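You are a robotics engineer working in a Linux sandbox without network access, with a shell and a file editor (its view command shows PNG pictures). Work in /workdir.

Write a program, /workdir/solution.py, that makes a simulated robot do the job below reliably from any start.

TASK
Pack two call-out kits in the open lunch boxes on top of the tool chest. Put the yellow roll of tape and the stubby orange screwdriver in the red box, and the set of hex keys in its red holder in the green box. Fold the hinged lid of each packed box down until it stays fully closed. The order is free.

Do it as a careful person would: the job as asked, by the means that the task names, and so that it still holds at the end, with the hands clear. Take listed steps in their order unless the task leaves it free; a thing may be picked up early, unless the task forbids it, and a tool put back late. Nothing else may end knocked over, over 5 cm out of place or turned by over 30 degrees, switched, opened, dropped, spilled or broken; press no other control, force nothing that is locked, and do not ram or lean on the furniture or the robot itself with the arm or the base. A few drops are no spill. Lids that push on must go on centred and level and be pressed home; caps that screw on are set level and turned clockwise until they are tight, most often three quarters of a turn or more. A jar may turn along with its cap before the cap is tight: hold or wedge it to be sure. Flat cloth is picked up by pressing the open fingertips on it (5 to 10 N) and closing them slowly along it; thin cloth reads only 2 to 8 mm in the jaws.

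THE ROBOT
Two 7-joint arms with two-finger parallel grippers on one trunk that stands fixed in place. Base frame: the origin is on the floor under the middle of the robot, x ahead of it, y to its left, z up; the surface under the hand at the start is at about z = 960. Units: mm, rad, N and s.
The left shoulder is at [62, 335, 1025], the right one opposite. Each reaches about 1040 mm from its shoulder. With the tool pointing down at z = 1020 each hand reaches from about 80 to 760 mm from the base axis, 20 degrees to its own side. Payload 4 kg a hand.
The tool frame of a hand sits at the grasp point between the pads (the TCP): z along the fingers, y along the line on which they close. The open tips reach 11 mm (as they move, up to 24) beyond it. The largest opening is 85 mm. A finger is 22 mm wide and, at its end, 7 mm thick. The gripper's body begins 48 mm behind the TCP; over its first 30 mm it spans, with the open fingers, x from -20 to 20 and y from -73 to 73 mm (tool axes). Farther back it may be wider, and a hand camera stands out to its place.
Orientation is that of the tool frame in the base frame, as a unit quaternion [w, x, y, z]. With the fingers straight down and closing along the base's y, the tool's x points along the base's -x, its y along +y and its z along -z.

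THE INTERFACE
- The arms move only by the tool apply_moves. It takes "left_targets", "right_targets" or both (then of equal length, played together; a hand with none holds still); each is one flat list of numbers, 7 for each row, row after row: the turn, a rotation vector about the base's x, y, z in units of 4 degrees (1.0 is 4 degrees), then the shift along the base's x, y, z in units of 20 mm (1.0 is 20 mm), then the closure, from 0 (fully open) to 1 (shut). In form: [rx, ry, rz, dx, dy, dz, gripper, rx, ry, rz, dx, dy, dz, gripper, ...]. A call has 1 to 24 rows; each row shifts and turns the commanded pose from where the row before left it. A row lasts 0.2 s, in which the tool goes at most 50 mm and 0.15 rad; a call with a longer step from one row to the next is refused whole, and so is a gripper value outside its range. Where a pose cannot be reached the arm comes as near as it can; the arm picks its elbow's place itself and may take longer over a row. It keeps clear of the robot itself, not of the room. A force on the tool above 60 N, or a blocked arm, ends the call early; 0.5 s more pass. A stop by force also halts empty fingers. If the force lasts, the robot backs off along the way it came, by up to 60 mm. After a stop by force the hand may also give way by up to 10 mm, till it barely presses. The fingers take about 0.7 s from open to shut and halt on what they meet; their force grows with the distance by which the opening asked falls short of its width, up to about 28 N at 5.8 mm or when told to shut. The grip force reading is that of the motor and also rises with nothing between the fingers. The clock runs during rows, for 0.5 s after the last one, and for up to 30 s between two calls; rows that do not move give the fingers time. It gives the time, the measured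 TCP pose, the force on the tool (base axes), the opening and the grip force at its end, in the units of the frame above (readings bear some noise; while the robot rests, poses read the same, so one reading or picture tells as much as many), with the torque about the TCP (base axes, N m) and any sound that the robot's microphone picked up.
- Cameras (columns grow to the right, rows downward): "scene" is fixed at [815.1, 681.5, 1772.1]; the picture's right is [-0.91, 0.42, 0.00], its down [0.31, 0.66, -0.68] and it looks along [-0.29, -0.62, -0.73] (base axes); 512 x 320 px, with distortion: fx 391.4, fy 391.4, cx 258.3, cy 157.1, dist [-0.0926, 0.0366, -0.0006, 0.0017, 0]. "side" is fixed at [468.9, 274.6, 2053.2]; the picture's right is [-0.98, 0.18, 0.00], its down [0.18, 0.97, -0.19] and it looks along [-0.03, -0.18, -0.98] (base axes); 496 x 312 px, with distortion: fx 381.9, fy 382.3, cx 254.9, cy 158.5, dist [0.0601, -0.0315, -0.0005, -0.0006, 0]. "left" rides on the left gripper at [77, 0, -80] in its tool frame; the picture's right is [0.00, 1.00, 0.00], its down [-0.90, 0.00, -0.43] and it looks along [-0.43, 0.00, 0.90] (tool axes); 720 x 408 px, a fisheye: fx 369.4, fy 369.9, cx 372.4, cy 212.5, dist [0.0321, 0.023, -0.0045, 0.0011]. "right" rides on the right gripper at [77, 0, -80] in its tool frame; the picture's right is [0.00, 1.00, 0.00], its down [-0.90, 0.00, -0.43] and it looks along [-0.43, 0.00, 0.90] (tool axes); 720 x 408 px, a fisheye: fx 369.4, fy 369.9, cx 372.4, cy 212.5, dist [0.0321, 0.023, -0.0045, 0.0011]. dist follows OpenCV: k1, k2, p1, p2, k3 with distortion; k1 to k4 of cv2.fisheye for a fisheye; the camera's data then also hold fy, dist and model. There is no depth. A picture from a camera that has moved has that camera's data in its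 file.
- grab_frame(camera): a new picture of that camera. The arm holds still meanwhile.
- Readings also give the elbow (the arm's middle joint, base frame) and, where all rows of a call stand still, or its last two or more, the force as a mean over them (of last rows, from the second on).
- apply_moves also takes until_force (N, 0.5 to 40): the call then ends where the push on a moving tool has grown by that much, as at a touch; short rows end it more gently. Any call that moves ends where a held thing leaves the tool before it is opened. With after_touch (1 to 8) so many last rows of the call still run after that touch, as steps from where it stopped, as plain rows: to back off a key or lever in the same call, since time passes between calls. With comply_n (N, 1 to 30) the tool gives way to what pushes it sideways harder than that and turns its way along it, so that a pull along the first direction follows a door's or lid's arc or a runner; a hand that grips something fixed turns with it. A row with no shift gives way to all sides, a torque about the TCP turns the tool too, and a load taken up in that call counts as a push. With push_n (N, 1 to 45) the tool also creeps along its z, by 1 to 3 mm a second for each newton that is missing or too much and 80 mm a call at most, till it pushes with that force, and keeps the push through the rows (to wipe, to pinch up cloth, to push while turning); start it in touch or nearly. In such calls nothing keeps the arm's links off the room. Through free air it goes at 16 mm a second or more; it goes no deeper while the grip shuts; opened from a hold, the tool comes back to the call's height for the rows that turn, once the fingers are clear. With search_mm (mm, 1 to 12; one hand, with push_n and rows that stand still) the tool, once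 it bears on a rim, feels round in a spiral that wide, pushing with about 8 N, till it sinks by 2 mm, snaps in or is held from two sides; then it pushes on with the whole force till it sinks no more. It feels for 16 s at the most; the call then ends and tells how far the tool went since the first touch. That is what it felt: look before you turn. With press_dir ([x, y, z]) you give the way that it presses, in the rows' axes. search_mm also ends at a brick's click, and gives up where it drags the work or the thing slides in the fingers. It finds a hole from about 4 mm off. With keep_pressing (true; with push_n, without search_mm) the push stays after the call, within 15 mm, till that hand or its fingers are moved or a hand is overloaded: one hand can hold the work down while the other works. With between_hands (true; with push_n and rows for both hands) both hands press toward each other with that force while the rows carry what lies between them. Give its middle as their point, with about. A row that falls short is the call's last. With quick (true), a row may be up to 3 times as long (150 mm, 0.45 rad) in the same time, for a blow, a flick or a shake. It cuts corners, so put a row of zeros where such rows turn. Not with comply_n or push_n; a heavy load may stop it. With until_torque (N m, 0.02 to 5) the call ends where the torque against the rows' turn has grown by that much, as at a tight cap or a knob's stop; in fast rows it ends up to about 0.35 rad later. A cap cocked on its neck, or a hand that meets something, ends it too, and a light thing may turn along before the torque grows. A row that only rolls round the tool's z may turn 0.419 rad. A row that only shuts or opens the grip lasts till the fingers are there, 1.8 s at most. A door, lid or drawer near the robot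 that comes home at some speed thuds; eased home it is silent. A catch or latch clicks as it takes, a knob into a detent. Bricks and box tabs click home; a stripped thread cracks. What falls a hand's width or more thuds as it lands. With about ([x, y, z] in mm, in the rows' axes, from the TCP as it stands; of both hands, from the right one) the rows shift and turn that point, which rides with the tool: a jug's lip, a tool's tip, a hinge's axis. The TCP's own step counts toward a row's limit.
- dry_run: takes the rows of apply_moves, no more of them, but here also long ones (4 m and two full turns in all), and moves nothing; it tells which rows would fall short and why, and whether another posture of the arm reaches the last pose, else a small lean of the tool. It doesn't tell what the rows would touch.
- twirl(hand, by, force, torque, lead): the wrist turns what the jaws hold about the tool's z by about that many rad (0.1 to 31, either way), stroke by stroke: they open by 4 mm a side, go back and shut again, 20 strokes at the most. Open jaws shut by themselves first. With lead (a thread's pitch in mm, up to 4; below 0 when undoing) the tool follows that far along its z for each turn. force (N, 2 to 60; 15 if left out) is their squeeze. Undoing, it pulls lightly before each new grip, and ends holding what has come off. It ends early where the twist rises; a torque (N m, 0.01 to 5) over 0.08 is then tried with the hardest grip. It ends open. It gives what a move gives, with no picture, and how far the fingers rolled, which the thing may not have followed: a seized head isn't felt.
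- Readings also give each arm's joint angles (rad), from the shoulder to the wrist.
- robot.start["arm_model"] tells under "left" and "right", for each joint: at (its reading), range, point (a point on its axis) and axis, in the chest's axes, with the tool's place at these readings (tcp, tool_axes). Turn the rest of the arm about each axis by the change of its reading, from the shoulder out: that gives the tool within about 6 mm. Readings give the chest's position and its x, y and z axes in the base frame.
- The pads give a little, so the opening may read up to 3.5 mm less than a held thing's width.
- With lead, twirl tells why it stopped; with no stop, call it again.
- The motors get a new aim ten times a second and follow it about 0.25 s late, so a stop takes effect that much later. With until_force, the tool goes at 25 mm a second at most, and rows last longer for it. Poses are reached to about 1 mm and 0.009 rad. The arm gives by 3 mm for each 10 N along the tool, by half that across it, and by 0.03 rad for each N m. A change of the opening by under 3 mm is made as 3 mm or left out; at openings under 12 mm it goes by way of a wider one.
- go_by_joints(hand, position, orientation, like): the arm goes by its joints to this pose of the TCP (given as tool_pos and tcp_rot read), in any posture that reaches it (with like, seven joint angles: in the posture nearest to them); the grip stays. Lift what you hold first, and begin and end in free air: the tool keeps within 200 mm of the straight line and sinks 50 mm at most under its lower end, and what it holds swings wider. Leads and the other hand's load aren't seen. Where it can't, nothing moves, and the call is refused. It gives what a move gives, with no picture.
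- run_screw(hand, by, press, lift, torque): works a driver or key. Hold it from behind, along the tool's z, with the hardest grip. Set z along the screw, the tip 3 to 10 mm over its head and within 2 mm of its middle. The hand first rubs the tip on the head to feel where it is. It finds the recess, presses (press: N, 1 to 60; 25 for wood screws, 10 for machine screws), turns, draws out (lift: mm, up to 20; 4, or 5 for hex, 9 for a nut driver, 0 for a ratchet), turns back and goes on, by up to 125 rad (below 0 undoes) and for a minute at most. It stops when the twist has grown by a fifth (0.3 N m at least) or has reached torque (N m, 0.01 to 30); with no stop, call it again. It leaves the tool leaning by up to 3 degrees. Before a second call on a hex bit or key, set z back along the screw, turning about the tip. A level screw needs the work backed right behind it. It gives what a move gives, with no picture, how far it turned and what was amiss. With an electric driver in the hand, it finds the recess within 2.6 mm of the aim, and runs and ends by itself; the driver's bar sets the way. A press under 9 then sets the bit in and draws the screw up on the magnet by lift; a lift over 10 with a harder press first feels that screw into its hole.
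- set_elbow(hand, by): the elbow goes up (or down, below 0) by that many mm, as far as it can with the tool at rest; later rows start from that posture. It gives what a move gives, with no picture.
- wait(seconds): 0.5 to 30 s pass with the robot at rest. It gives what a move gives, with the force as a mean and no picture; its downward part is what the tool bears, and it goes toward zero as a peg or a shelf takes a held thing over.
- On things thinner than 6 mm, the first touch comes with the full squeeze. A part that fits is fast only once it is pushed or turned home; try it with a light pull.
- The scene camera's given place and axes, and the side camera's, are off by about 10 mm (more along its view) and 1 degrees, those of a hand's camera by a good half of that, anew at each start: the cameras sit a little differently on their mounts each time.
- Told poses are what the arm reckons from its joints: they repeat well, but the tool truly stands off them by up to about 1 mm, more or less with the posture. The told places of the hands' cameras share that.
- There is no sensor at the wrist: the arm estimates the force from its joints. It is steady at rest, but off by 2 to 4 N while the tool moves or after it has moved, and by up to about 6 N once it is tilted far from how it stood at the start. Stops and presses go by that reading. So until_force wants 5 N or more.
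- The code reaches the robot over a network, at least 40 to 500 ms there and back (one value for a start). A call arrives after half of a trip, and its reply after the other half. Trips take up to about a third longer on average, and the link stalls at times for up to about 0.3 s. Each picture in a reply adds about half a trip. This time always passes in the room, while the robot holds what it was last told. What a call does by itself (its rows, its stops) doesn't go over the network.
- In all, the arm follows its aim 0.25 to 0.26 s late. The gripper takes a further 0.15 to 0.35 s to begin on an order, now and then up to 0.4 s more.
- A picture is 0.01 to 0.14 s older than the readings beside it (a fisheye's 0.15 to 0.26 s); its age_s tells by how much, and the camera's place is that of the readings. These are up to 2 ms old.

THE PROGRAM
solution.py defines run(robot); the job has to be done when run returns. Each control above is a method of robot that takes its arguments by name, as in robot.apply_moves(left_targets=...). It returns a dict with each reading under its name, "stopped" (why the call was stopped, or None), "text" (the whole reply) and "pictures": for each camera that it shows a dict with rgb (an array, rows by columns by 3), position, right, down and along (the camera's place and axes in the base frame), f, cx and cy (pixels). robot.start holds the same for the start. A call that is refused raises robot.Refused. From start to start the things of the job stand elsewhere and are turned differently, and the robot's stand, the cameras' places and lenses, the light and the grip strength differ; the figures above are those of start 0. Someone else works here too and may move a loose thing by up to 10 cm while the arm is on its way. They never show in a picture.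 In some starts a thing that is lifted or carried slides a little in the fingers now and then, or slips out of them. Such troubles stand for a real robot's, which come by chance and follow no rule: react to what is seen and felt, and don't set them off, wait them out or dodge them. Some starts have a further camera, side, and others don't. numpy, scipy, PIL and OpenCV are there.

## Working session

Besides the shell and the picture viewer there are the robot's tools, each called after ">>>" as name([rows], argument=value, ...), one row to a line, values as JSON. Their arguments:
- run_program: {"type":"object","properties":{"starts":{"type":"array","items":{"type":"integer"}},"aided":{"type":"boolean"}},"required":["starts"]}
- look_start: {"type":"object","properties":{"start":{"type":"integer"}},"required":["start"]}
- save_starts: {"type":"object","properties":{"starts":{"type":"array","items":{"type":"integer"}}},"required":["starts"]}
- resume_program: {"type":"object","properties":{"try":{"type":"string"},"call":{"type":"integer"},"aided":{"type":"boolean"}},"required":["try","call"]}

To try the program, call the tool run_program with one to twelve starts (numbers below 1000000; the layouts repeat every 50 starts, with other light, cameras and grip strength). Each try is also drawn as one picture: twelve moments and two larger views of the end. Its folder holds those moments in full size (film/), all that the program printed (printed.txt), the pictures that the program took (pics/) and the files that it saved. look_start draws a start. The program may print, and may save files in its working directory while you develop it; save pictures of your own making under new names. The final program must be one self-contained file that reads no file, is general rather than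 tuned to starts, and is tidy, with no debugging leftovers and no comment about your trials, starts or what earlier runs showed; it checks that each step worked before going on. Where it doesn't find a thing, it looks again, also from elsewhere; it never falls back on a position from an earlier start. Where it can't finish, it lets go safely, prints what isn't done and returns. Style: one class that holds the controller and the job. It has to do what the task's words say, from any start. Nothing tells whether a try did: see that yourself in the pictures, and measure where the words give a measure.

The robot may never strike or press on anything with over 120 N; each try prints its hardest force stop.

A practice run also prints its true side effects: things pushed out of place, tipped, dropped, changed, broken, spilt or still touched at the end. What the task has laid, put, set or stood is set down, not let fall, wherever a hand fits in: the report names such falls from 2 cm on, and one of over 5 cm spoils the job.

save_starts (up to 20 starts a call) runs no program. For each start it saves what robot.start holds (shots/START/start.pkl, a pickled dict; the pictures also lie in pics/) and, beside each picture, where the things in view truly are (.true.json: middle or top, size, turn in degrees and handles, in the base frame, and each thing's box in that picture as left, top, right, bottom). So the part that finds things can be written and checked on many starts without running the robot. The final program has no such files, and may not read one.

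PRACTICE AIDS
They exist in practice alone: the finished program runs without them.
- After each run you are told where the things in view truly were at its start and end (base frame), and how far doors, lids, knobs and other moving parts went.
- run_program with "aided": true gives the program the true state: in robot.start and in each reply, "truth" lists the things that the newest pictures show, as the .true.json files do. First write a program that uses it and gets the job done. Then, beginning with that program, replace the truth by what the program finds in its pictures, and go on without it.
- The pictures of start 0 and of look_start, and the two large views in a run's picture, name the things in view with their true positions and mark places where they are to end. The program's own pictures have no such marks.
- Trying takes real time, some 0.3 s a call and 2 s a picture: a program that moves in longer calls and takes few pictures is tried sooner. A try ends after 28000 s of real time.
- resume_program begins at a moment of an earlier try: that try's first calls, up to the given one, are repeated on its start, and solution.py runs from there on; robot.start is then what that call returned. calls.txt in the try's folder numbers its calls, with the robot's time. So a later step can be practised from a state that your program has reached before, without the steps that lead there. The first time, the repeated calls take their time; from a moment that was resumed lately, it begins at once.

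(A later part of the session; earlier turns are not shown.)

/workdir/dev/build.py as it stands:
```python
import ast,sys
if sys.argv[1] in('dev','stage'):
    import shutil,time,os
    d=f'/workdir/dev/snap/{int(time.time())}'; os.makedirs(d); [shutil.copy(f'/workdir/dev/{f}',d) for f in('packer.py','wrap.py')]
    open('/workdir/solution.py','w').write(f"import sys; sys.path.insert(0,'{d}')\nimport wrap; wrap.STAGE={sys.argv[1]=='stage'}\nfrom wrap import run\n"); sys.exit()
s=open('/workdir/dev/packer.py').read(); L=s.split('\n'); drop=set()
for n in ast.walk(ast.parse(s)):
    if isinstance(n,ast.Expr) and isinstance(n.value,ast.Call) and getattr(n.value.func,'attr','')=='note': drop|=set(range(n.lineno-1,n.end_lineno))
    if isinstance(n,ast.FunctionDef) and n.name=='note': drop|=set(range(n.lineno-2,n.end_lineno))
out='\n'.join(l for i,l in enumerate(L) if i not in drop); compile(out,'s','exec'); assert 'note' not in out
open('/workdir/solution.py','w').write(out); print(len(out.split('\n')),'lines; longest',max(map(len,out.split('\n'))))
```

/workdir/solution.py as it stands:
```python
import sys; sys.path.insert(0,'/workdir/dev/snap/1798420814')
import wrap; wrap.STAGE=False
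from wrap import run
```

>>> run_program(starts=[426,468,457,414,423,430], aided=true)

```text
start 426: the program ran to its end; ended at 301 s after 163 calls; force stops 0; side effects: none; picture: runs/026_start426/film.png
truly, at the start (base frame, mm): insulating tape middle [540.0, 337.0, 969.0], turned -85.0 degrees; lunch box middle [715.0, 269.0, 981.0], turned -32.0 degrees; stubby screwdriver middle [692.0, 90.0, 976.0], turned 74.0 degrees; lunch box lid middle [775.0, 363.0, 1070.0], turned to 105.0 degrees (shut 0.0, open 105.0); hex key set middle [448.0, -111.0, 974.0], turned 95.0 degrees; lunch box middle [710.0, -93.0, 981.0], turned 3.0 degrees; second lunch box lid middle [704.0, 19.0, 1070.0], turned to 105.0 degrees (shut 0.0, open 105.0); top tool chest drawer middle [511.0, 50.0, 872.0], slid to 0.0 (shut 0.0, open 375.0)
truly, at the end (base frame, mm): insulating tape middle [758.0, 252.0, 973.0], turned 18.0 degrees; lunch box middle [715.0, 269.0, 981.0], turned -32.0 degrees; stubby screwdriver middle [672.0, 286.0, 980.0], turned -169.0 degrees; lunch box lid middle [714.0, 267.0, 1027.0], turned to -0.0 degrees (shut 0.0, open 105.0); hex key set middle [710.0, -94.0, 978.0], turned 3.0 degrees; lunch box middle [710.0, -93.0, 981.0], turned 3.0 degrees; second lunch box lid middle [710.0, -96.0, 1027.0], turned to -0.0 degrees (shut 0.0, open 105.0)
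truly, parts that move: lunch box lid turns from 0 (shut) to 105 (open) degrees: 105 at the start, -0 to 105 on the way, -0 at the end; second lunch box lid turns from 0 (shut) to 105 (open) degrees: 105 at the start, -0 to 105 on the way, -0 at the end; top tool chest drawer slides from 0 (shut) to 375 (open) mm: 0 at the start, 0 to 0 on the way, 0 at the end; top left relay cabinet drawer slides from 0 (shut) to 125 (open) mm: 0 at the start, 0 to 0 on the way, 0 at the end; top second relay cabinet drawer slides from 0 (shut) to 125 (open) mm: 0 at the start, 0 to 0 on the way, 0 at the end; label printer lid turns from 0 (shut) to 92 (open) degrees: -0 at the start, -0 to -0 on the way, -0 at the end; shredder lid turns from 0 (shut) to 92 (open) degrees: -0 at the start, -0 to -0 on the way, -0 at the end
Setback: the green box is not as it was.
Setback: the screwdriver is not where it was.
Both kits are packed and shut.
shut [True, True] t 300.4

start 468: the program ran to its end; ended at 307 s after 149 calls; force stops 0; side effects: none; picture: runs/026_start468/film.png
truly, at the start (base frame, mm): insulating tape middle [372.0, 143.0, 969.0], turned 57.0 degrees; lunch box middle [650.0, 201.0, 981.0], turned -82.0 degrees; stubby screwdriver middle [561.0, -10.0, 976.0], turned 109.0 degrees; lunch box lid middle [761.0, 216.0, 1070.0], turned to 105.0 degrees (shut 0.0, open 105.0); hex key set middle [396.0, -97.0, 974.0], turned -103.0 degrees; lunch box middle [553.0, -213.0, 981.0], turned 117.0 degrees; second lunch box lid middle [453.0, -263.0, 1070.0], turned to 105.0 degrees (shut 0.0, open 105.0); top tool chest drawer middle [461.0, 0.0, 872.0], slid to 0.0 (shut 0.0, open 375.0)
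truly, at the end (base frame, mm): insulating tape middle [655.0, 245.0, 973.0], turned -71.0 degrees; lunch box middle [650.0, 201.0, 981.0], turned -82.0 degrees; stubby screwdriver middle [646.0, 153.0, 980.0], turned -130.0 degrees; lunch box lid middle [647.0, 200.0, 1027.0], turned to -0.0 degrees (shut 0.0, open 105.0); hex key set middle [552.0, -213.0, 978.0], turned 117.0 degrees; lunch box middle [553.0, -213.0, 981.0], turned 117.0 degrees; second lunch box lid middle [555.0, -212.0, 1027.0], turned to -0.0 degrees (shut 0.0, open 105.0)
truly, parts that move: lunch box lid turns from 0 (shut) to 105 (open) degrees: 105 at the start, -0 to 105 on the way, -0 at the end; second lunch box lid turns from 0 (shut) to 105 (open) degrees: 105 at the start, -0 to 105 on the way, -0 at the end; top tool chest drawer slides from 0 (shut) to 375 (open) mm: 0 at the start, 0 to 0 on the way, 0 at the end; top left relay cabinet drawer slides from 0 (shut) to 125 (open) mm: 0 at the start, 0 to 0 on the way, 0 at the end; second left relay cabinet drawer slides from 0 (shut) to 125 (open) mm: 0 at the start, 0 to 0 on the way, 0 at the end; third left relay cabinet drawer slides from 0 (shut) to 125 (open) mm: 0 at the start, 0 to 0 on the way, 0 at the end; second tool chest drawer slides from 0 (shut) to 375 (open) mm: 0 at the start, 0 to 0 on the way, 0 at the end; top second relay cabinet drawer slides from 0 (shut) to 125 (open) mm: 0 at the start, 0 to 0 on the way, 0 at the end
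Both kits are packed and shut.
shut [True, True] t 307.1

start 457: the program ran to its end; ended at 391 s after 190 calls; force stops 0; side effects: none; picture: runs/026_start457/film.png
truly, at the start (base frame, mm): insulating tape middle [480.0, 84.0, 969.0], turned -47.0 degrees; lunch box middle [564.0, 235.0, 981.0], turned 176.0 degrees; stubby screwdriver middle [572.0, -20.0, 976.0], turned -9.0 degrees; lunch box lid middle [555.0, 123.0, 1070.0], turned to 105.0 degrees (shut 0.0, open 105.0); hex key set middle [698.0, -85.0, 974.0], turned 4.0 degrees; lunch box middle [612.0, -253.0, 981.0], turned 12.0 degrees; second lunch box lid middle [589.0, -144.0, 1070.0], turned to 105.0 degrees (shut 0.0, open 105.0)
truly, at the end (base frame, mm): insulating tape middle [519.0, 239.0, 973.0], turned 174.0 degrees; lunch box middle [564.0, 235.0, 981.0], turned 176.0 degrees; stubby screwdriver middle [611.0, 243.0, 980.0], turned 41.0 degrees; lunch box lid middle [564.0, 238.0, 1027.0], turned to -0.0 degrees (shut 0.0, open 105.0); hex key set middle [615.0, -253.0, 978.0], turned 11.0 degrees; lunch box middle [612.0, -253.0, 981.0], turned 12.0 degrees; second lunch box lid middle [613.0, -256.0, 1027.0], turned to -0.0 degrees (shut 0.0, open 105.0)
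truly, parts that move: lunch box lid turns from 0 (shut) to 105 (open) degrees: 105 at the start, -0 to 105 on the way, -0 at the end; second lunch box lid turns from 0 (shut) to 105 (open) degrees: 105 at the start, -0 to 105 on the way, -0 at the end; top tool chest drawer slides from 0 (shut) to 375 (open) mm: 0 at the start, 0 to 0 on the way, 0 at the end; second tool chest drawer slides from 0 (shut) to 375 (open) mm: 0 at the start, 0 to 0 on the way, 0 at the end; third tool chest drawer slides from 0 (shut) to 375 (open) mm: 0 at the start, 0 to 0 on the way, 0 at the end; fourth tool chest drawer slides from 0 (shut) to 375 (open) mm: 0 at the start, 0 to 0 on the way, 0 at the end; top left relay cabinet drawer slides from 0 (shut) to 125 (open) mm: 0 at the start, 0 to 0 on the way, 0 at the end; second left relay cabinet drawer slides from 0 (shut) to 125 (open) mm: 0 at the start, 0 to 0 on the way, 0 at the end
Setback: the hex key set is not where it was.
Both kits are packed and shut.
shut [True, True] t 391.2

start 414: the program ran to its end; ended at 331 s after 184 calls; force stops 0; side effects: none; picture: runs/026_start414/film.png
truly, at the start (base frame, mm): insulating tape middle [454.0, 101.0, 969.0], turned -77.0 degrees; lunch box middle [722.0, 154.0, 981.0], turned -74.0 degrees; stubby screwdriver middle [481.0, -179.0, 976.0], turned -65.0 degrees; lunch box lid middle [830.0, 185.0, 1070.0], turned to 105.0 degrees (shut 0.0, open 105.0); hex key set middle [432.0, -37.0, 974.0], turned -122.0 degrees; lunch box middle [661.0, -290.0, 981.0], turned 156.0 degrees; second lunch box lid middle [615.0, -392.0, 1070.0], turned to 105.0 degrees (shut 0.0, open 105.0); top tool chest drawer middle [511.0, -50.0, 872.0],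 slid to 0.0 (shut 0.0, open 375.0)
truly, at the end (base frame, mm): insulating tape middle [743.0, 112.0, 973.0], turned -104.0 degrees; lunch box middle [722.0, 154.0, 981.0], turned -74.0 degrees; stubby screwdriver middle [727.0, 179.0, 980.0], turned -27.0 degrees; lunch box lid middle [720.0, 153.0, 1027.0], turned to -0.0 degrees (shut 0.0, open 105.0); hex key set middle [652.0, -284.0, 978.0], turned 171.0 degrees; lunch box middle [661.0, -290.0, 981.0], turned 156.0 degrees; second lunch box lid middle [662.0, -288.0, 1027.0], turned to -0.0 degrees (shut 0.0, open 105.0)
truly, parts that move: lunch box lid turns from 0 (shut) to 105 (open) degrees: 105 at the start, -0 to 105 on the way, -0 at the end; second lunch box lid turns from 0 (shut) to 105 (open) degrees: 105 at the start, -0 to 105 on the way, -0 at the end; top tool chest drawer slides from 0 (shut) to 375 (open) mm: 0 at the start, 0 to 0 on the way, 0 at the end; second tool chest drawer slides from 0 (shut) to 375 (open) mm: 0 at the start, 0 to 0 on the way, 0 at the end; third tool chest drawer slides from 0 (shut) to 375 (open) mm: 0 at the start, 0 to 0 on the way, 0 at the end; fourth tool chest drawer slides from 0 (shut) to 375 (open) mm: 0 at the start, 0 to 0 on the way, 0 at the end; shredder lid turns from 0 (shut) to 92 (open) degrees: -0 at the start, -0 to -0 on the way, -0 at the end; shredder switch turns from 0 (shut) to 44 (open) degrees: -0 at the start, -0 to -0 on the way, -0 at the end
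Setback: the hex key set slipped out of the fingers.
Both kits are packed and shut.
shut [True, True] t 331.2

start 423: the program ran to its end; ended at 289 s after 151 calls; force stops 0; side effects: none; picture: runs/026_start423/film.png
truly, at the start (base frame, mm): insulating tape middle [644.0, -88.0, 969.0], turned -123.0 degrees; lunch box middle [523.0, 147.0, 981.0], turned -174.0 degrees; stubby screwdriver middle [503.0, -20.0, 976.0], turned 41.0 degrees; lunch box lid middle [535.0, 36.0, 1070.0], turned to 105.0 degrees (shut 0.0, open 105.0); hex key set middle [418.0, -182.0, 974.0], turned 77.0 degrees; lunch box middle [674.0, -284.0, 981.0], turned -17.0 degrees; second lunch box lid middle [707.0, -177.0, 1070.0], turned to 105.0 degrees (shut 0.0, open 105.0); top tool chest drawer middle [511.0, -50.0, 872.0], slid to 0.0 (shut 0.0, open 375.0)
truly, at the end (base frame, mm): insulating tape middle [568.0, 141.0, 973.0], turned -132.0 degrees; lunch box middle [523.0, 147.0, 981.0], turned -174.0 degrees; stubby screwdriver middle [477.0, 120.0, 980.0], turned -142.0 degrees; lunch box lid middle [523.0, 149.0, 1027.0], turned to -0.0 degrees (shut 0.0, open 105.0); hex key set middle [661.0, -281.0, 978.0], turned -2.0 degrees; lunch box middle [674.0, -284.0, 981.0], turned -17.0 degrees; second lunch box lid middle [673.0, -287.0, 1027.0], turned to -0.0 degrees (shut 0.0, open 105.0)
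truly, parts that move: lunch box lid turns from 0 (shut) to 105 (open) degrees: 105 at the start, -0 to 105 on the way, -0 at the end; second lunch box lid turns from 0 (shut) to 105 (open) degrees: 105 at the start, -0 to 105 on the way, -0 at the end; top tool chest drawer slides from 0 (shut) to 375 (open) mm: 0 at the start, 0 to 0 on the way, 0 at the end; shredder lid turns from 0 (shut) to 92 (open) degrees: -0 at the start, -0 to -0 on the way, -0 at the end; third left relay cabinet drawer slides from 0 (shut) to 125 (open) mm: 0 at the start, 0 to 0 on the way, 0 at the end; top left relay cabinet drawer slides from 0 (shut) to 125 (open) mm: 0 at the start, 0 to 0 on the way, 0 at the end; top second relay cabinet drawer slides from 0 (shut) to 125 (open) mm: 0 at the start, 0 to 0 on the way, 0 at the end; bottom left relay cabinet drawer slides from 0 (shut) to 125 (open) mm: 0 at the start, 0 to 0 on the way, 0 at the end
Both kits are packed and shut.
shut [True, True] t 288.7

start 430: the program ran to its end; ended at 391 s after 167 calls; force stops 0; side effects: none; picture: runs/026_start430/film.png
truly, at the start (base frame, mm): insulating tape middle [381.0, 305.0, 969.0], turned 75.0 degrees; lunch box middle [671.0, 234.0, 981.0], turned -40.0 degrees; stubby screwdriver middle [388.0, 131.0, 976.0], turned -54.0 degrees; lunch box lid middle [743.0, 319.0, 1070.0], turned to 105.0 degrees (shut 0.0, open 105.0); hex key set middle [384.0, -131.0, 974.0], turned 126.0 degrees; lunch box middle [649.0, -192.0, 981.0], turned -3.0 degrees; second lunch box lid middle [655.0, -80.0, 1070.0], turned to 105.0 degrees (shut 0.0, open 105.0); top tool chest drawer middle [461.0, 50.0, 872.0], slid to 0.0 (shut 0.0, open 375.0); wheel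 socket middle [680.0, -42.0, 980.0], turned -90.0 degrees
truly, at the end (base frame, mm): insulating tape middle [644.0, 270.0, 973.0], turned -10.0 degrees; lunch box middle [672.0, 234.0, 981.0], turned -40.0 degrees; stubby screwdriver middle [710.0, 216.0, 980.0], turned 5.0 degrees; lunch box lid middle [670.0, 232.0, 1027.0], turned to -0.0 degrees (shut 0.0, open 105.0); hex key set middle [650.0, -191.0, 978.0], turned -4.0 degrees; lunch box middle [649.0, -192.0, 981.0], turned -3.0 degrees; second lunch box lid middle [649.0, -195.0, 1027.0], turned to -0.0 degrees (shut 0.0, open 105.0)
truly, parts that move: lunch box lid turns from 0 (shut) to 105 (open) degrees: 105 at the start, -0 to 105 on the way, -0 at the end; second lunch box lid turns from 0 (shut) to 105 (open) degrees: 105 at the start, -0 to 105 on the way, -0 at the end; top tool chest drawer slides from 0 (shut) to 375 (open) mm: 0 at the start, 0 to 0 on the way, 0 at the end; shredder lid turns from 0 (shut) to 92 (open) degrees: -0 at the start, -0 to -0 on the way, -0 at the end; top left relay cabinet drawer slides from 0 (shut) to 125 (open) mm: 0 at the start, 0 to 0 on the way, 0 at the end; top second relay cabinet drawer slides from 0 (shut) to 125 (open) mm: 0 at the start, 0 to 0 on the way, 0 at the end; label printer lid turns from 0 (shut) to 92 (open) degrees: -0 at the start, -0 to -0 on the way, -0 at the end; top third relay cabinet drawer slides from 0 (shut) to 125 (open) mm: 0 at the start, 0 to 0 on the way, 0 at the end
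Both kits are packed and shut.
shut [True, True] t 391.0
```

```bash
cd /workdir/dev; python3 build.py final; wc /workdir/solution.py; sed -n 1,400p /workdir/solution.py
```

```text
1492 lines; longest 115
 1491  9876 81923 /workdir/solution.py
"""Packs two call-out kits into the lunch boxes on the tool chest and shuts the lids.

Things are found by matching coloured 3D models to the hand cameras' pictures.
Grasps, places and paths are chosen by their clearance from all that was found.
Lengths are in mm, angles in rad; a pose is a 4 x 4 matrix in the base frame.
"""
from copy import copy
from types import SimpleNamespace

import cv2
import numpy as np
from scipy.ndimage import map_coordinates
from scipy.sparse.csgraph import dijkstra
from scipy.spatial.transform import Rotation

DEG = np.pi / 180
SIDE = {"left": 1, "right": -1}
OTHER = {"left": "right", "right": "left"}
RED, ORANGE, YELLOW, GREEN, BLUE, SHINY, STEEL, DULL = range(8)

MAT = 960.0                       # height of the chest's top
CHEST = (225.0, 334.0)            # half sizes of its rim
BOX = (105.0, 70.0, 26.5)         # half sizes and corner radius of a box's rim
BOX_RINGS = ((0.0, 9.8), (7.0, 5.5), (43.0, 0.0))                 # height, inset
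LID_RINGS = ((0.0, 0.0), (22.3, 3.4), (26.3, 7.5), (29.4, 17.0))
BOX_FLOOR, LID_HEIGHT = 3.0, 29.4
HINGE = (71.8, 44.0)              # its y and z in the box's frame
LID_OPEN = 105 * DEG
LID_FALLS = 48 * DEG              # from here a lid goes on by its own weight

UPPER_ARM, FOREARM, HAND = 420.8, 314.3, 309.5
WIDE = 85.0                       # largest opening of the jaws
PADS, FINGERS = 20, 32            # how many of a hand's balls make up its pads, and its fingers
EASY, BARRED = 10.0, 100.0        # costs: of what is done at once, of what cannot be done
MOST_STEPS = 36                   # the job is given up after so many surveys, picks, pushes and the like
HOVER = 70.0                      # height of the hand over a grasp or a place

# Tool poses of the left hand, mirrored for the right: x, y, z, heading, tilt, roll.
PARK = (530, 420, 1310, -52, 46, -32)
LOOKOUTS = ((590, 70, 1280, -20, 30, 65), (540, 130, 1340, -10, 30, 0),
            (610, 310, 1300, -15, 28, -55))
MORE_LOOKOUTS = ((680, 170, 1260, -15, 40, -100), (430, 170, 1280, -15, 15, 0),
                 (660, 230, 1260, 0, 35, 100))


def shift(x=0.0, y=0.0, z=0.0):
    """Translations; array arguments give an array of poses."""
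    vector = np.stack(np.broadcast_arrays(x, y, z), -1)
    pose = np.tile(np.eye(4), vector.shape[:-1] + (1, 1))
    pose[..., :3, 3] = vector
    return pose


def turn(x=0.0, y=0.0, z=0.0):
    """Rotations by a rotation vector; array arguments give an array of poses."""
    vector = np.stack(np.broadcast_arrays(x, y, z), -1).astype(float)
    pose = np.tile(np.eye(4), vector.shape[:-1] + (1, 1))
    matrix = Rotation.from_rotvec(vector.reshape(-1, 3)).as_matrix()
    pose[..., :3, :3] = matrix.reshape(vector.shape[:-1] + (3, 3))
    return pose


def moved(pose, points):
    """The points (n x 3) as each of the poses carries them."""
    return points @ pose[..., :3, :3].swapaxes(-1, -2) + pose[..., None, :3, 3]


def combos(*axes):
    """All combinations of the values, as one flat array for each axis."""
    return [axis.ravel() for axis in np.meshgrid(*axes, indexing="ij")]


def ramp(value, zero, one):
    return np.clip((value - zero) / (one - zero), 0, 1)


def outline(a, b, corner, z, inset=0.0, count=5):
    """Points round a rectangle with rounded corners, count on each corner."""
    angle = (np.linspace(0, 1, count) + np.arange(4)[:, None]).ravel() * np.pi / 2
    sx, sy = np.repeat([[1, -1, -1, 1], [1, 1, -1, -1]], count, axis=1)
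    radius = corner - inset
    return np.c_[sx * (a - corner) + radius * np.cos(angle),
                 sy * (b - corner) + radius * np.sin(angle), np.full(4 * count, z)]


def around(a, b, corner, z, inset, spacing):
    """Evenly spaced points on such an outline."""
    corners = outline(a, b, max(corner, inset), z, inset)
    corners = np.vstack([corners, corners[:1]])
    run = np.r_[0, np.cumsum(np.linalg.norm(np.diff(corners, axis=0), axis=1))]
    stops = np.linspace(0, run[-1], int(run[-1] / spacing) + 1, endpoint=False)
    return np.stack([np.interp(stops, run, column) for column in corners.T], 1)


def offset(poses, other):
    """How far poses lie from another one, 50 mm out from their origins."""
    lengths = np.linalg.norm((poses - other)[..., :3, :], axis=-2)
    return lengths[..., 3] + 50 * lengths[..., :3].max(-1)


def line(start, goal, step):
    """Poses on the straight way to a goal, at most a step (or a turn of like size) apart."""
    spin = Rotation.from_matrix(goal[:3, :3] @ start[:3, :3].T).as_rotvec()
    way = goal[:3, 3] - start[:3, 3]
    count = int(max(np.linalg.norm(way), 330 * np.linalg.norm(spin)) / step) + 1
    shares = np.arange(1, count + 1) / count
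    poses = turn(*np.outer(spin, shares)) @ start
    poses[:, :3, 3] = start[:3, 3] + np.outer(shares, way)
    return poses


def require(condition, setback):
    """Ends the step in hand if one of its checks fails."""
    if not condition:
        raise RuntimeError(setback)


def risk(room):
    """The cost of passing something at this distance."""
    return 6 * np.exp(-np.maximum(room, -25) / 5)


def cheapest(plans):
    return min(plans, key=lambda plan: plan.cost)


DOWN = turn(x=np.pi)


class KitPacker:
    """Finds the things on the chest, packs the boxes and shuts them."""

    def __init__(self, robot):
        self.robot = robot
        self.state = robot.start
        self.rng = np.random.default_rng(0)
        self.jaws = {hand: WIDE for hand in SIDE}           # openings asked for
        self.held = None                                    # hand, item and grip while carrying
        self.mount = {hand: np.zeros(6) for hand in SIDE}   # camera corrections
        self.first_views = []                               # the start's views, for the first survey
        self.exit = []                                      # hands and poses on the way back out
        self.failed = []                                    # poses that a hand did not get to
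        self.missing = set()                                # names of the things being looked for
        self.clicks = self.surveys = 0
        body = np.array(robot.start["chest axes"]).T
        self.shoulder = {hand: body @ robot.start["arm_model"][hand]["point"][1]
                         + robot.start["chest position"] for hand in SIDE}
        self.chest = self.thing("tool chest", [self.chest_shape()])
        red, green = self.boxes = [
            self.thing(name, [self.box_shape(colour, LID_OPEN)], colour=colour, shut=False, clicked=False)
            for name, colour in (("red box", RED), ("green box", GREEN))]
        self.items = [self.thing("tape", [self.tape_shape()], (25, 40, 53, 66, 78, 90), box=red),
                      self.thing("screwdriver", [self.driver_shape()], (-35, -20, 18, 32, 46), box=red),
                      self.thing("hex key set", self.key_set_shapes(), (-38, -24, 24, 38), box=green)]
        self.socket = self.thing("socket", [self.socket_shape()])
        self.things = self.boxes + self.items + [self.socket]

    # ------------------------------------------------------------------ models

    def thing(self, name, shapes, slants=(), **more):
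        """Something to be found, with a shape for each way in which it can lie flat or be propped up.

        The slants, in degrees, are those at which it may lean on something after a fall.
        """
        propped = [self.propped(shape, slant * DEG) for shape in shapes for slant in slants]
        return SimpleNamespace(name=name, shapes=shapes, propped=propped, shape=shapes[0], pose=None,
                               lost=True, dropped=False, **more)

    @staticmethod
    def marks(points, normals, colour, patch=1):
        """Surface points with their normal, colour and patch; patch 0 must not show the colour."""
        rows = np.zeros((len(points), 8))
        rows[:, :3], rows[:, 3:6], rows[:, 6:] = points, normals, (colour, patch)
        return rows

    def ring(self, radius, z, slope, colour, patch=1, count=12):
        """Marks round the z axis; slope is the normal's angle from +z in degrees."""
        spokes = turn(z=np.arange(count) * 2 * np.pi / count)[:, :3, :3]
        normal = (np.sin(slope * DEG), 0, np.cos(slope * DEG))
        return self.marks(spokes @ (radius, 0, z), spokes @ normal, colour, patch)

    def strip(self, x0, x1, y, z, normal, colour, patch=1, count=7):
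        """Marks on a line along x."""
        points = np.c_[np.linspace(x0, x1, count), np.full((count, 2), (y, z))]
        return self.marks(points, normal, colour, patch)

    @staticmethod
    def posed(marks, pose):
        return np.c_[moved(pose, marks[:, :3]), marks[:, 3:6] @ pose[:3, :3].T, marks[:, 6:]]

    @staticmethod
    def slab(pose, a, b, corner, height, wall=0.0, edge=0.0):
        """A solid with rounded corners that stands on its pose; with a wall, an open tube."""
        return SimpleNamespace(pose=pose, a=a, b=b, corner=corner, height=height,
                               wall=wall, edge=edge)

    def shape(self, marks, slabs, **more):
        """How a thing looks (marks) and the room it takes up (slabs).

        Further traits: symmetry (turns in which it looks alike), least (score at which it counts as found),
        width (between the pads), height, and holds (places along its x at which to grasp it).
        """
        marks = self.rng.permutation(np.vstack(marks))
        marks = marks[marks[:, 5] > -0.6]
        radius = np.hypot(marks[:, 0], marks[:, 1]).max()
        shape = SimpleNamespace(marks=marks, slabs=slabs, radius=radius, slant=shift(), **more)
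        shape.flat = shape
        return shape

    def propped(self, flat, angle):
        """A shape tipped about its y axis, with its lowest point on the ground."""
        balls, shape = self.item_balls(flat), copy(flat)
        shape.slant = shift(z=(balls[:, 3] - moved(turn(y=angle), balls[:, :3])[:, 2]).max()) @ turn(y=angle)
        shape.marks, shape.symmetry, shape.least = self.posed(flat.marks, shape.slant), 1, flat.least + 0.06
        shape.slabs = [copy(slab) for slab in flat.slabs]
        for slab in shape.slabs:
            slab.pose = shape.slant @ slab.pose
        return shape

    def chest_shape(self):
        """The chest's rim, and as further solids the furniture that stands round it."""
        a, b = CHEST
        marks = []
        for quarter, (along, out) in enumerate([(a, b), (b, a)] * 2):
            for y, z, colour in ((out, 12, BLUE), (out - 14, 0, DULL)):
                side = self.strip(20 - along, along - 20, y, z, (0, 0, 1), colour, count=20)
                marks.append(self.posed(side, turn(z=quarter * np.pi / 2)))
        rim = self.slab(shift(), a + 4, b + 4, 1, 12, wall=8)
        bench = self.slab(shift(a + 320), 300, 900, 1, 45)
        bench_things = self.slab(shift(a + 425), 300, 900, 1, 900)
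        post = self.slab(shift(a + 25, -b - 125), 45, 45, 1, 900)
        cabinets = self.slab(shift(0, -b - 330), a, 300, 1, 50)
        return self.shape(marks, [rim, bench, bench_things, post, cabinets], symmetry=2)

    @staticmethod
    def lid_pose(angle):
        """The lid's pose in its box's frame."""
        return shift(0, *HINGE) @ turn(x=-angle) @ shift(y=-HINGE[0])

    def lid_slabs(self, angle):
        """The lid and the catch on its front edge."""
        return [self.slab(self.lid_pose(angle), *BOX, LID_HEIGHT, edge=15),
                self.slab(self.lid_pose(angle) @ shift(0, -BOX[1], -20), 32, 4, 1, 32)]

    def box_shape(self, colour, angle):
        x, y = combos(np.linspace(-84, 84, 19), np.linspace(-50, 50, 12))
        lid = [around(*BOX, z, inset, 9) for z, inset in ((1, 1), (12, 3), (23, 5), (28, 14))]
        lid.append(np.c_[x, y, np.full(len(x), 29)])
        base = [around(*BOX, z, inset, 9) for z, inset in ((7, 6), (19, 4), (31, 3), (42, 1))]
        points = np.vstack(base + [moved(self.lid_pose(angle), np.vstack(lid))])
        walls = self.slab(shift(), *BOX, BOX_RINGS[-1][0], wall=4)
        foot = self.slab(shift(), *BOX, 12, wall=10)
        return self.shape([self.marks(points, (0, 0, 1), colour)],
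                          [walls, foot] + self.lid_slabs(angle), symmetry=1, angle=angle)

    def tape_shape(self):
        marks = [self.ring(22, 19, 0, YELLOW), self.ring(29, 19, 0, YELLOW, count=16),
                 self.ring(31, 5, 90, YELLOW), self.ring(31, 13, 90, YELLOW),
                 self.ring(4, 19, 0, YELLOW, 0, 4), self.ring(12, 19, 0, YELLOW, 0)]
        return self.shape(marks, [self.slab(shift(), 31, 31, 31, 19)], symmetry=24, least=0.58,
                          width=62, height=19, holds=(0,))

    def driver_shape(self):
        profile = ((-47, 5, 170, ORANGE), (-45.5, 11, 140, ORANGE), (-42, 15.5, 110, ORANGE),
                   (-35, 17, 90, DULL), (-25, 17, 90, DULL), (-14, 15, 80, DULL),
                   (-5, 12.5, 90, ORANGE, 2), (2, 13.5, 90, ORANGE, 2), (5, 8, 10, ORANGE, 2))
        lying = shift(z=16.5) @ turn(y=np.pi / 2)
        marks = [self.posed(self.ring(radius, x, *look), lying) for x, radius, *look in profile]
        marks.append(self.strip(10, 30, 0, 17, (0, 0, 1), STEEL))
        marks += [self.strip(16, 44, y, 17, (0, 0, 1), STEEL, 0, 4) for y in (-9, 9)]
        slabs = [self.slab(shift(-21), 27, 18, 8, 33, edge=14),
                 self.slab(shift(26, 0, 13), 22, 3.5, 3, 7)]
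        return self.shape(marks, slabs, symmetry=1, least=0.58,
                          width=36, height=33, holds=(-25, -29, -21))

    def key_set_shapes(self):
        """The set with its keys on top, upside down, and on its side."""
        up, shapes = (0, 0, 1), []
        for face, width, height in (("keys", 36, 28), ("back", 36, 28), ("side", 28, 36)):
            if face == "keys":
                marks = [self.strip(-43, 31, -7.5, 26, up, YELLOW), self.strip(-43, 21, 0, 26, up, BLUE)]
            else:
                marks = [self.strip(-25, 25, y, height, up, RED, 2) for y in (-6, 6)]
                marks += [self.strip(x, x, y, height, up, RED, 0, 2) for x in (-60, 60) for y in (-8, 8)]
            for side in (-1, 1):
                edge = side * width / 2
                marks.append(self.strip(-51, 51, edge - 2 * side, height - 0.5, up, RED, count=11))
                marks += [self.strip(-50, 50, edge, z, (0, side, 0), RED)
                          for z in (2, 2 if face == "side" else 16)]
                if face != "keys":
                    marks += [self.strip(-45, 45, edge + 6 * side, z, (0, lean * side, 0.45), RED, 0)
                              for z, lean in ((0, 0.9), (height, -0.9))]
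            shapes.append(self.shape(marks, [self.slab(shift(), 52.5, width / 2, 1, height)],
                                     symmetry=1, least=0.45 if face == "keys" else 0.7,
                                     width=width, height=height, holds=(0, -16, 16, -32, 32)))
        return shapes

    def socket_shape(self):
        marks = [self.ring(10, 40, 0, SHINY), self.ring(18, 40, 0, SHINY, 0),
                 self.ring(13.5, 22, 90, DULL), self.ring(2, 40, 0, DULL, count=4)]
        marks[0][:, 7] = 1 + np.arange(12) // 4
        return self.shape(marks, [self.slab(shift(), 15, 15, 15, 41)], symmetry=24, least=0.53)

    # ------------------------------------------------------------------ pictures

    def view(self, hand, picture):
        """A picture with its colour maps and the robot's own parts that may hide things."""
        rgb = cv2.GaussianBlur(picture["rgb"].astype(np.float32), (0, 0), 0.6)
        hue, sat, value = cv2.split(cv2.cvtColor(rgb, cv2.COLOR_RGB2HSV))
        greys = value[(sat < 0.35) & (value > 25)]
        level = np.clip(np.percentile(greys, 20), 45, 85) if greys.size else 60
        vivid = ramp(sat, 0.16, 0.28) * ramp(sat * value, 22, 45)
        bands = ((0, 14), (33, 16), (58, 15), (120, 36), (212, 24))
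        maps = [vivid * ramp(np.abs((hue - middle + 180) % 360 - 180), half + 4, half - 4)
                for middle, half in bands]
        per_mm = picture["f"] / (picture["position"][2] - MAT)
        disc = cv2.getStructuringElement(cv2.MORPH_ELLIPSE, (int(7 * per_mm) * 2 + 1,) * 2)
        bright = ramp(cv2.morphologyEx(value, cv2.MORPH_TOPHAT, disc), 15, 45) * ramp(sat, 0.45, 0.3)
        pale = ramp(cv2.morphologyEx(sat * value, cv2.MORPH_BLACKHAT, disc), 15, 45)
        maps += [bright, np.maximum(bright, pale)]
        maps.append(ramp(value / level, 2.6, 1.9) * ramp(sat * value, 65, 35))
        red, green, blue = cv2.split(rgb)
        redness, greenness = red - np.maximum(green, blue), green - np.maximum(red, blue)
        is_red = (redness > 0.22 * value + 6) & (np.abs(green - blue) < 0.45 * redness)
        camera = np.eye(4)
        camera[:3] = np.c_[picture["right"], picture["down"], picture["along"], picture["position"]]
        return SimpleNamespace(
            hand=hand, picture=picture, camera=camera, size=value.shape,
            telling=(value > 25) & ((value < 130) | (sat > 0.25)),      # neither deep shadow nor glare
            maps={blur: np.stack([cv2.GaussianBlur(np.uint8(255 * m), (0, 0), mm * per_mm)
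                                  for m in maps]) for blur, mm in (("coarse", 5), ("fine", 1.2))},
            tint={RED: (redness, is_red), GREEN: (greenness, greenness > 0.08 * value + 5)},
            robot=np.vstack([self.arm_now(arm) for arm in SIDE]))

    def camera(self, view):
        """The camera's pose with the correction of its mount."""
        mount = self.mount[view.hand]
        return view.camera @ shift(*mount[:3]) @ turn(*mount[3:] / 1000)

    def project(self, view, points):
        """Pixels of the points in a fisheye picture, and their distances."""
        camera, lens = self.camera(view), view.picture
        x, y, z = np.moveaxis((points - camera[:3, 3]) @ camera[:3, :3], -1, 0)
        off_axis = np.sqrt(x * x + y * y) + 1e-9
        angle = np.minimum(np.arctan2(off_axis, z), 1.6)
        scale = angle * np.polyval([*lens["dist"][::-1], 1], angle * angle) / off_axis
        pixels = np.stack([lens["f"] * x * scale + lens["cx"], lens["fy"] * y * scale + lens["cy"]], -1)
        return pixels, np.sqrt(off_axis * off_axis + z * z)

    def cover(self, view, thing):
        """Distances, at a quarter of the picture's size, of all that can hide the thing."""
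        balls = [view.robot]
        for other in self.things:
            if other is not thing and other.pose is not None:
                points = moved(other.pose, other.shape.marks[:, :3])
                balls.append(np.c_[points, np.full(len(points), 6.0)])
        balls = np.vstack(balls)
        pixels, distance = self.project(view, balls[:, :3])
        radius = view.picture["f"] * balls[:, 3] / distance
        height, width = view.size
        near = (np.abs(pixels - (width / 2, height / 2)) < (width / 2, height / 2) + radius[:, None]).all(1)
        near &= distance > 2 * balls[:, 3]
        depth = np.full((height // 4 + 1, width // 4 + 1), np.inf, np.float32)
        for i in np.flatnonzero(near)[np.argsort(-distance[near])]:
            cv2.circle(depth, (int(pixels[i, 0] * 4), int(pixels[i, 1] * 4)), int(radius[i] * 4),
                       float(distance[i]), -1, shift=4)
        return depth

    @staticmethod
    def in_sight(view, cover, pixels, distance):
        """Which points the view shows, and their nearest rows and columns."""
        height, width = view.size
        column = np.clip(pixels[..., 0] + 0.5, 0, width - 1).astype(int)
        row = np.clip(pixels[..., 1] + 0.5, 0, height - 1).astype(int)
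        framed = (column > 0) & (column < width - 1) & (row > 0) & (row < height - 1)
        return framed & (distance < cover[row // 4, column // 4] + 8), row, column

    def agreement(self, marks, poses, sights, blur):
        """How well all patches match at each pose (0 to 1), and the share that the best view shows."""
        points = moved(poses, marks[:, :3])
        normals = marks[:, 3:6] @ poses[:, :3, :3].swapaxes(1, 2)
        colour, wanted = marks[:, 6].astype(int), marks[:, 7] > 0
        kind = 4 * colour + marks[:, 7]
        groups = (kind[:, None] == np.unique(kind)).astype(float)
        hits = looks = shown = 0
        for view, cover in sights:
            pixels, distance = self.project(view, points)
            visible, row, column = self.in_sight(view, cover, pixels, distance)
            towards = self.camera(view)[:3, 3] - points
            facing = ramp(np.einsum("mnk,mnk->mn", towards, normals) / distance, 0.1, 0.4)
            weight = visible * facing * (400 / distance) ** 2
            found = view.maps[blur][colour, row, column] / 255
            hits = hits + (weight * np.where(wanted, found, 1 - found)) @ groups
            looks = looks + weight @ groups
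            clear = visible * facing * ramp(distance, 680, 520)
            shown = np.maximum(shown, clear.sum(1) / (facing.sum(1) + 1e-6))
        doubt = 0.05 * groups.sum(0)
        share = (hits + 0.2 * doubt) / (looks + doubt)
        return np.exp(np.log(share + 0.02).mean(1)), shown
```

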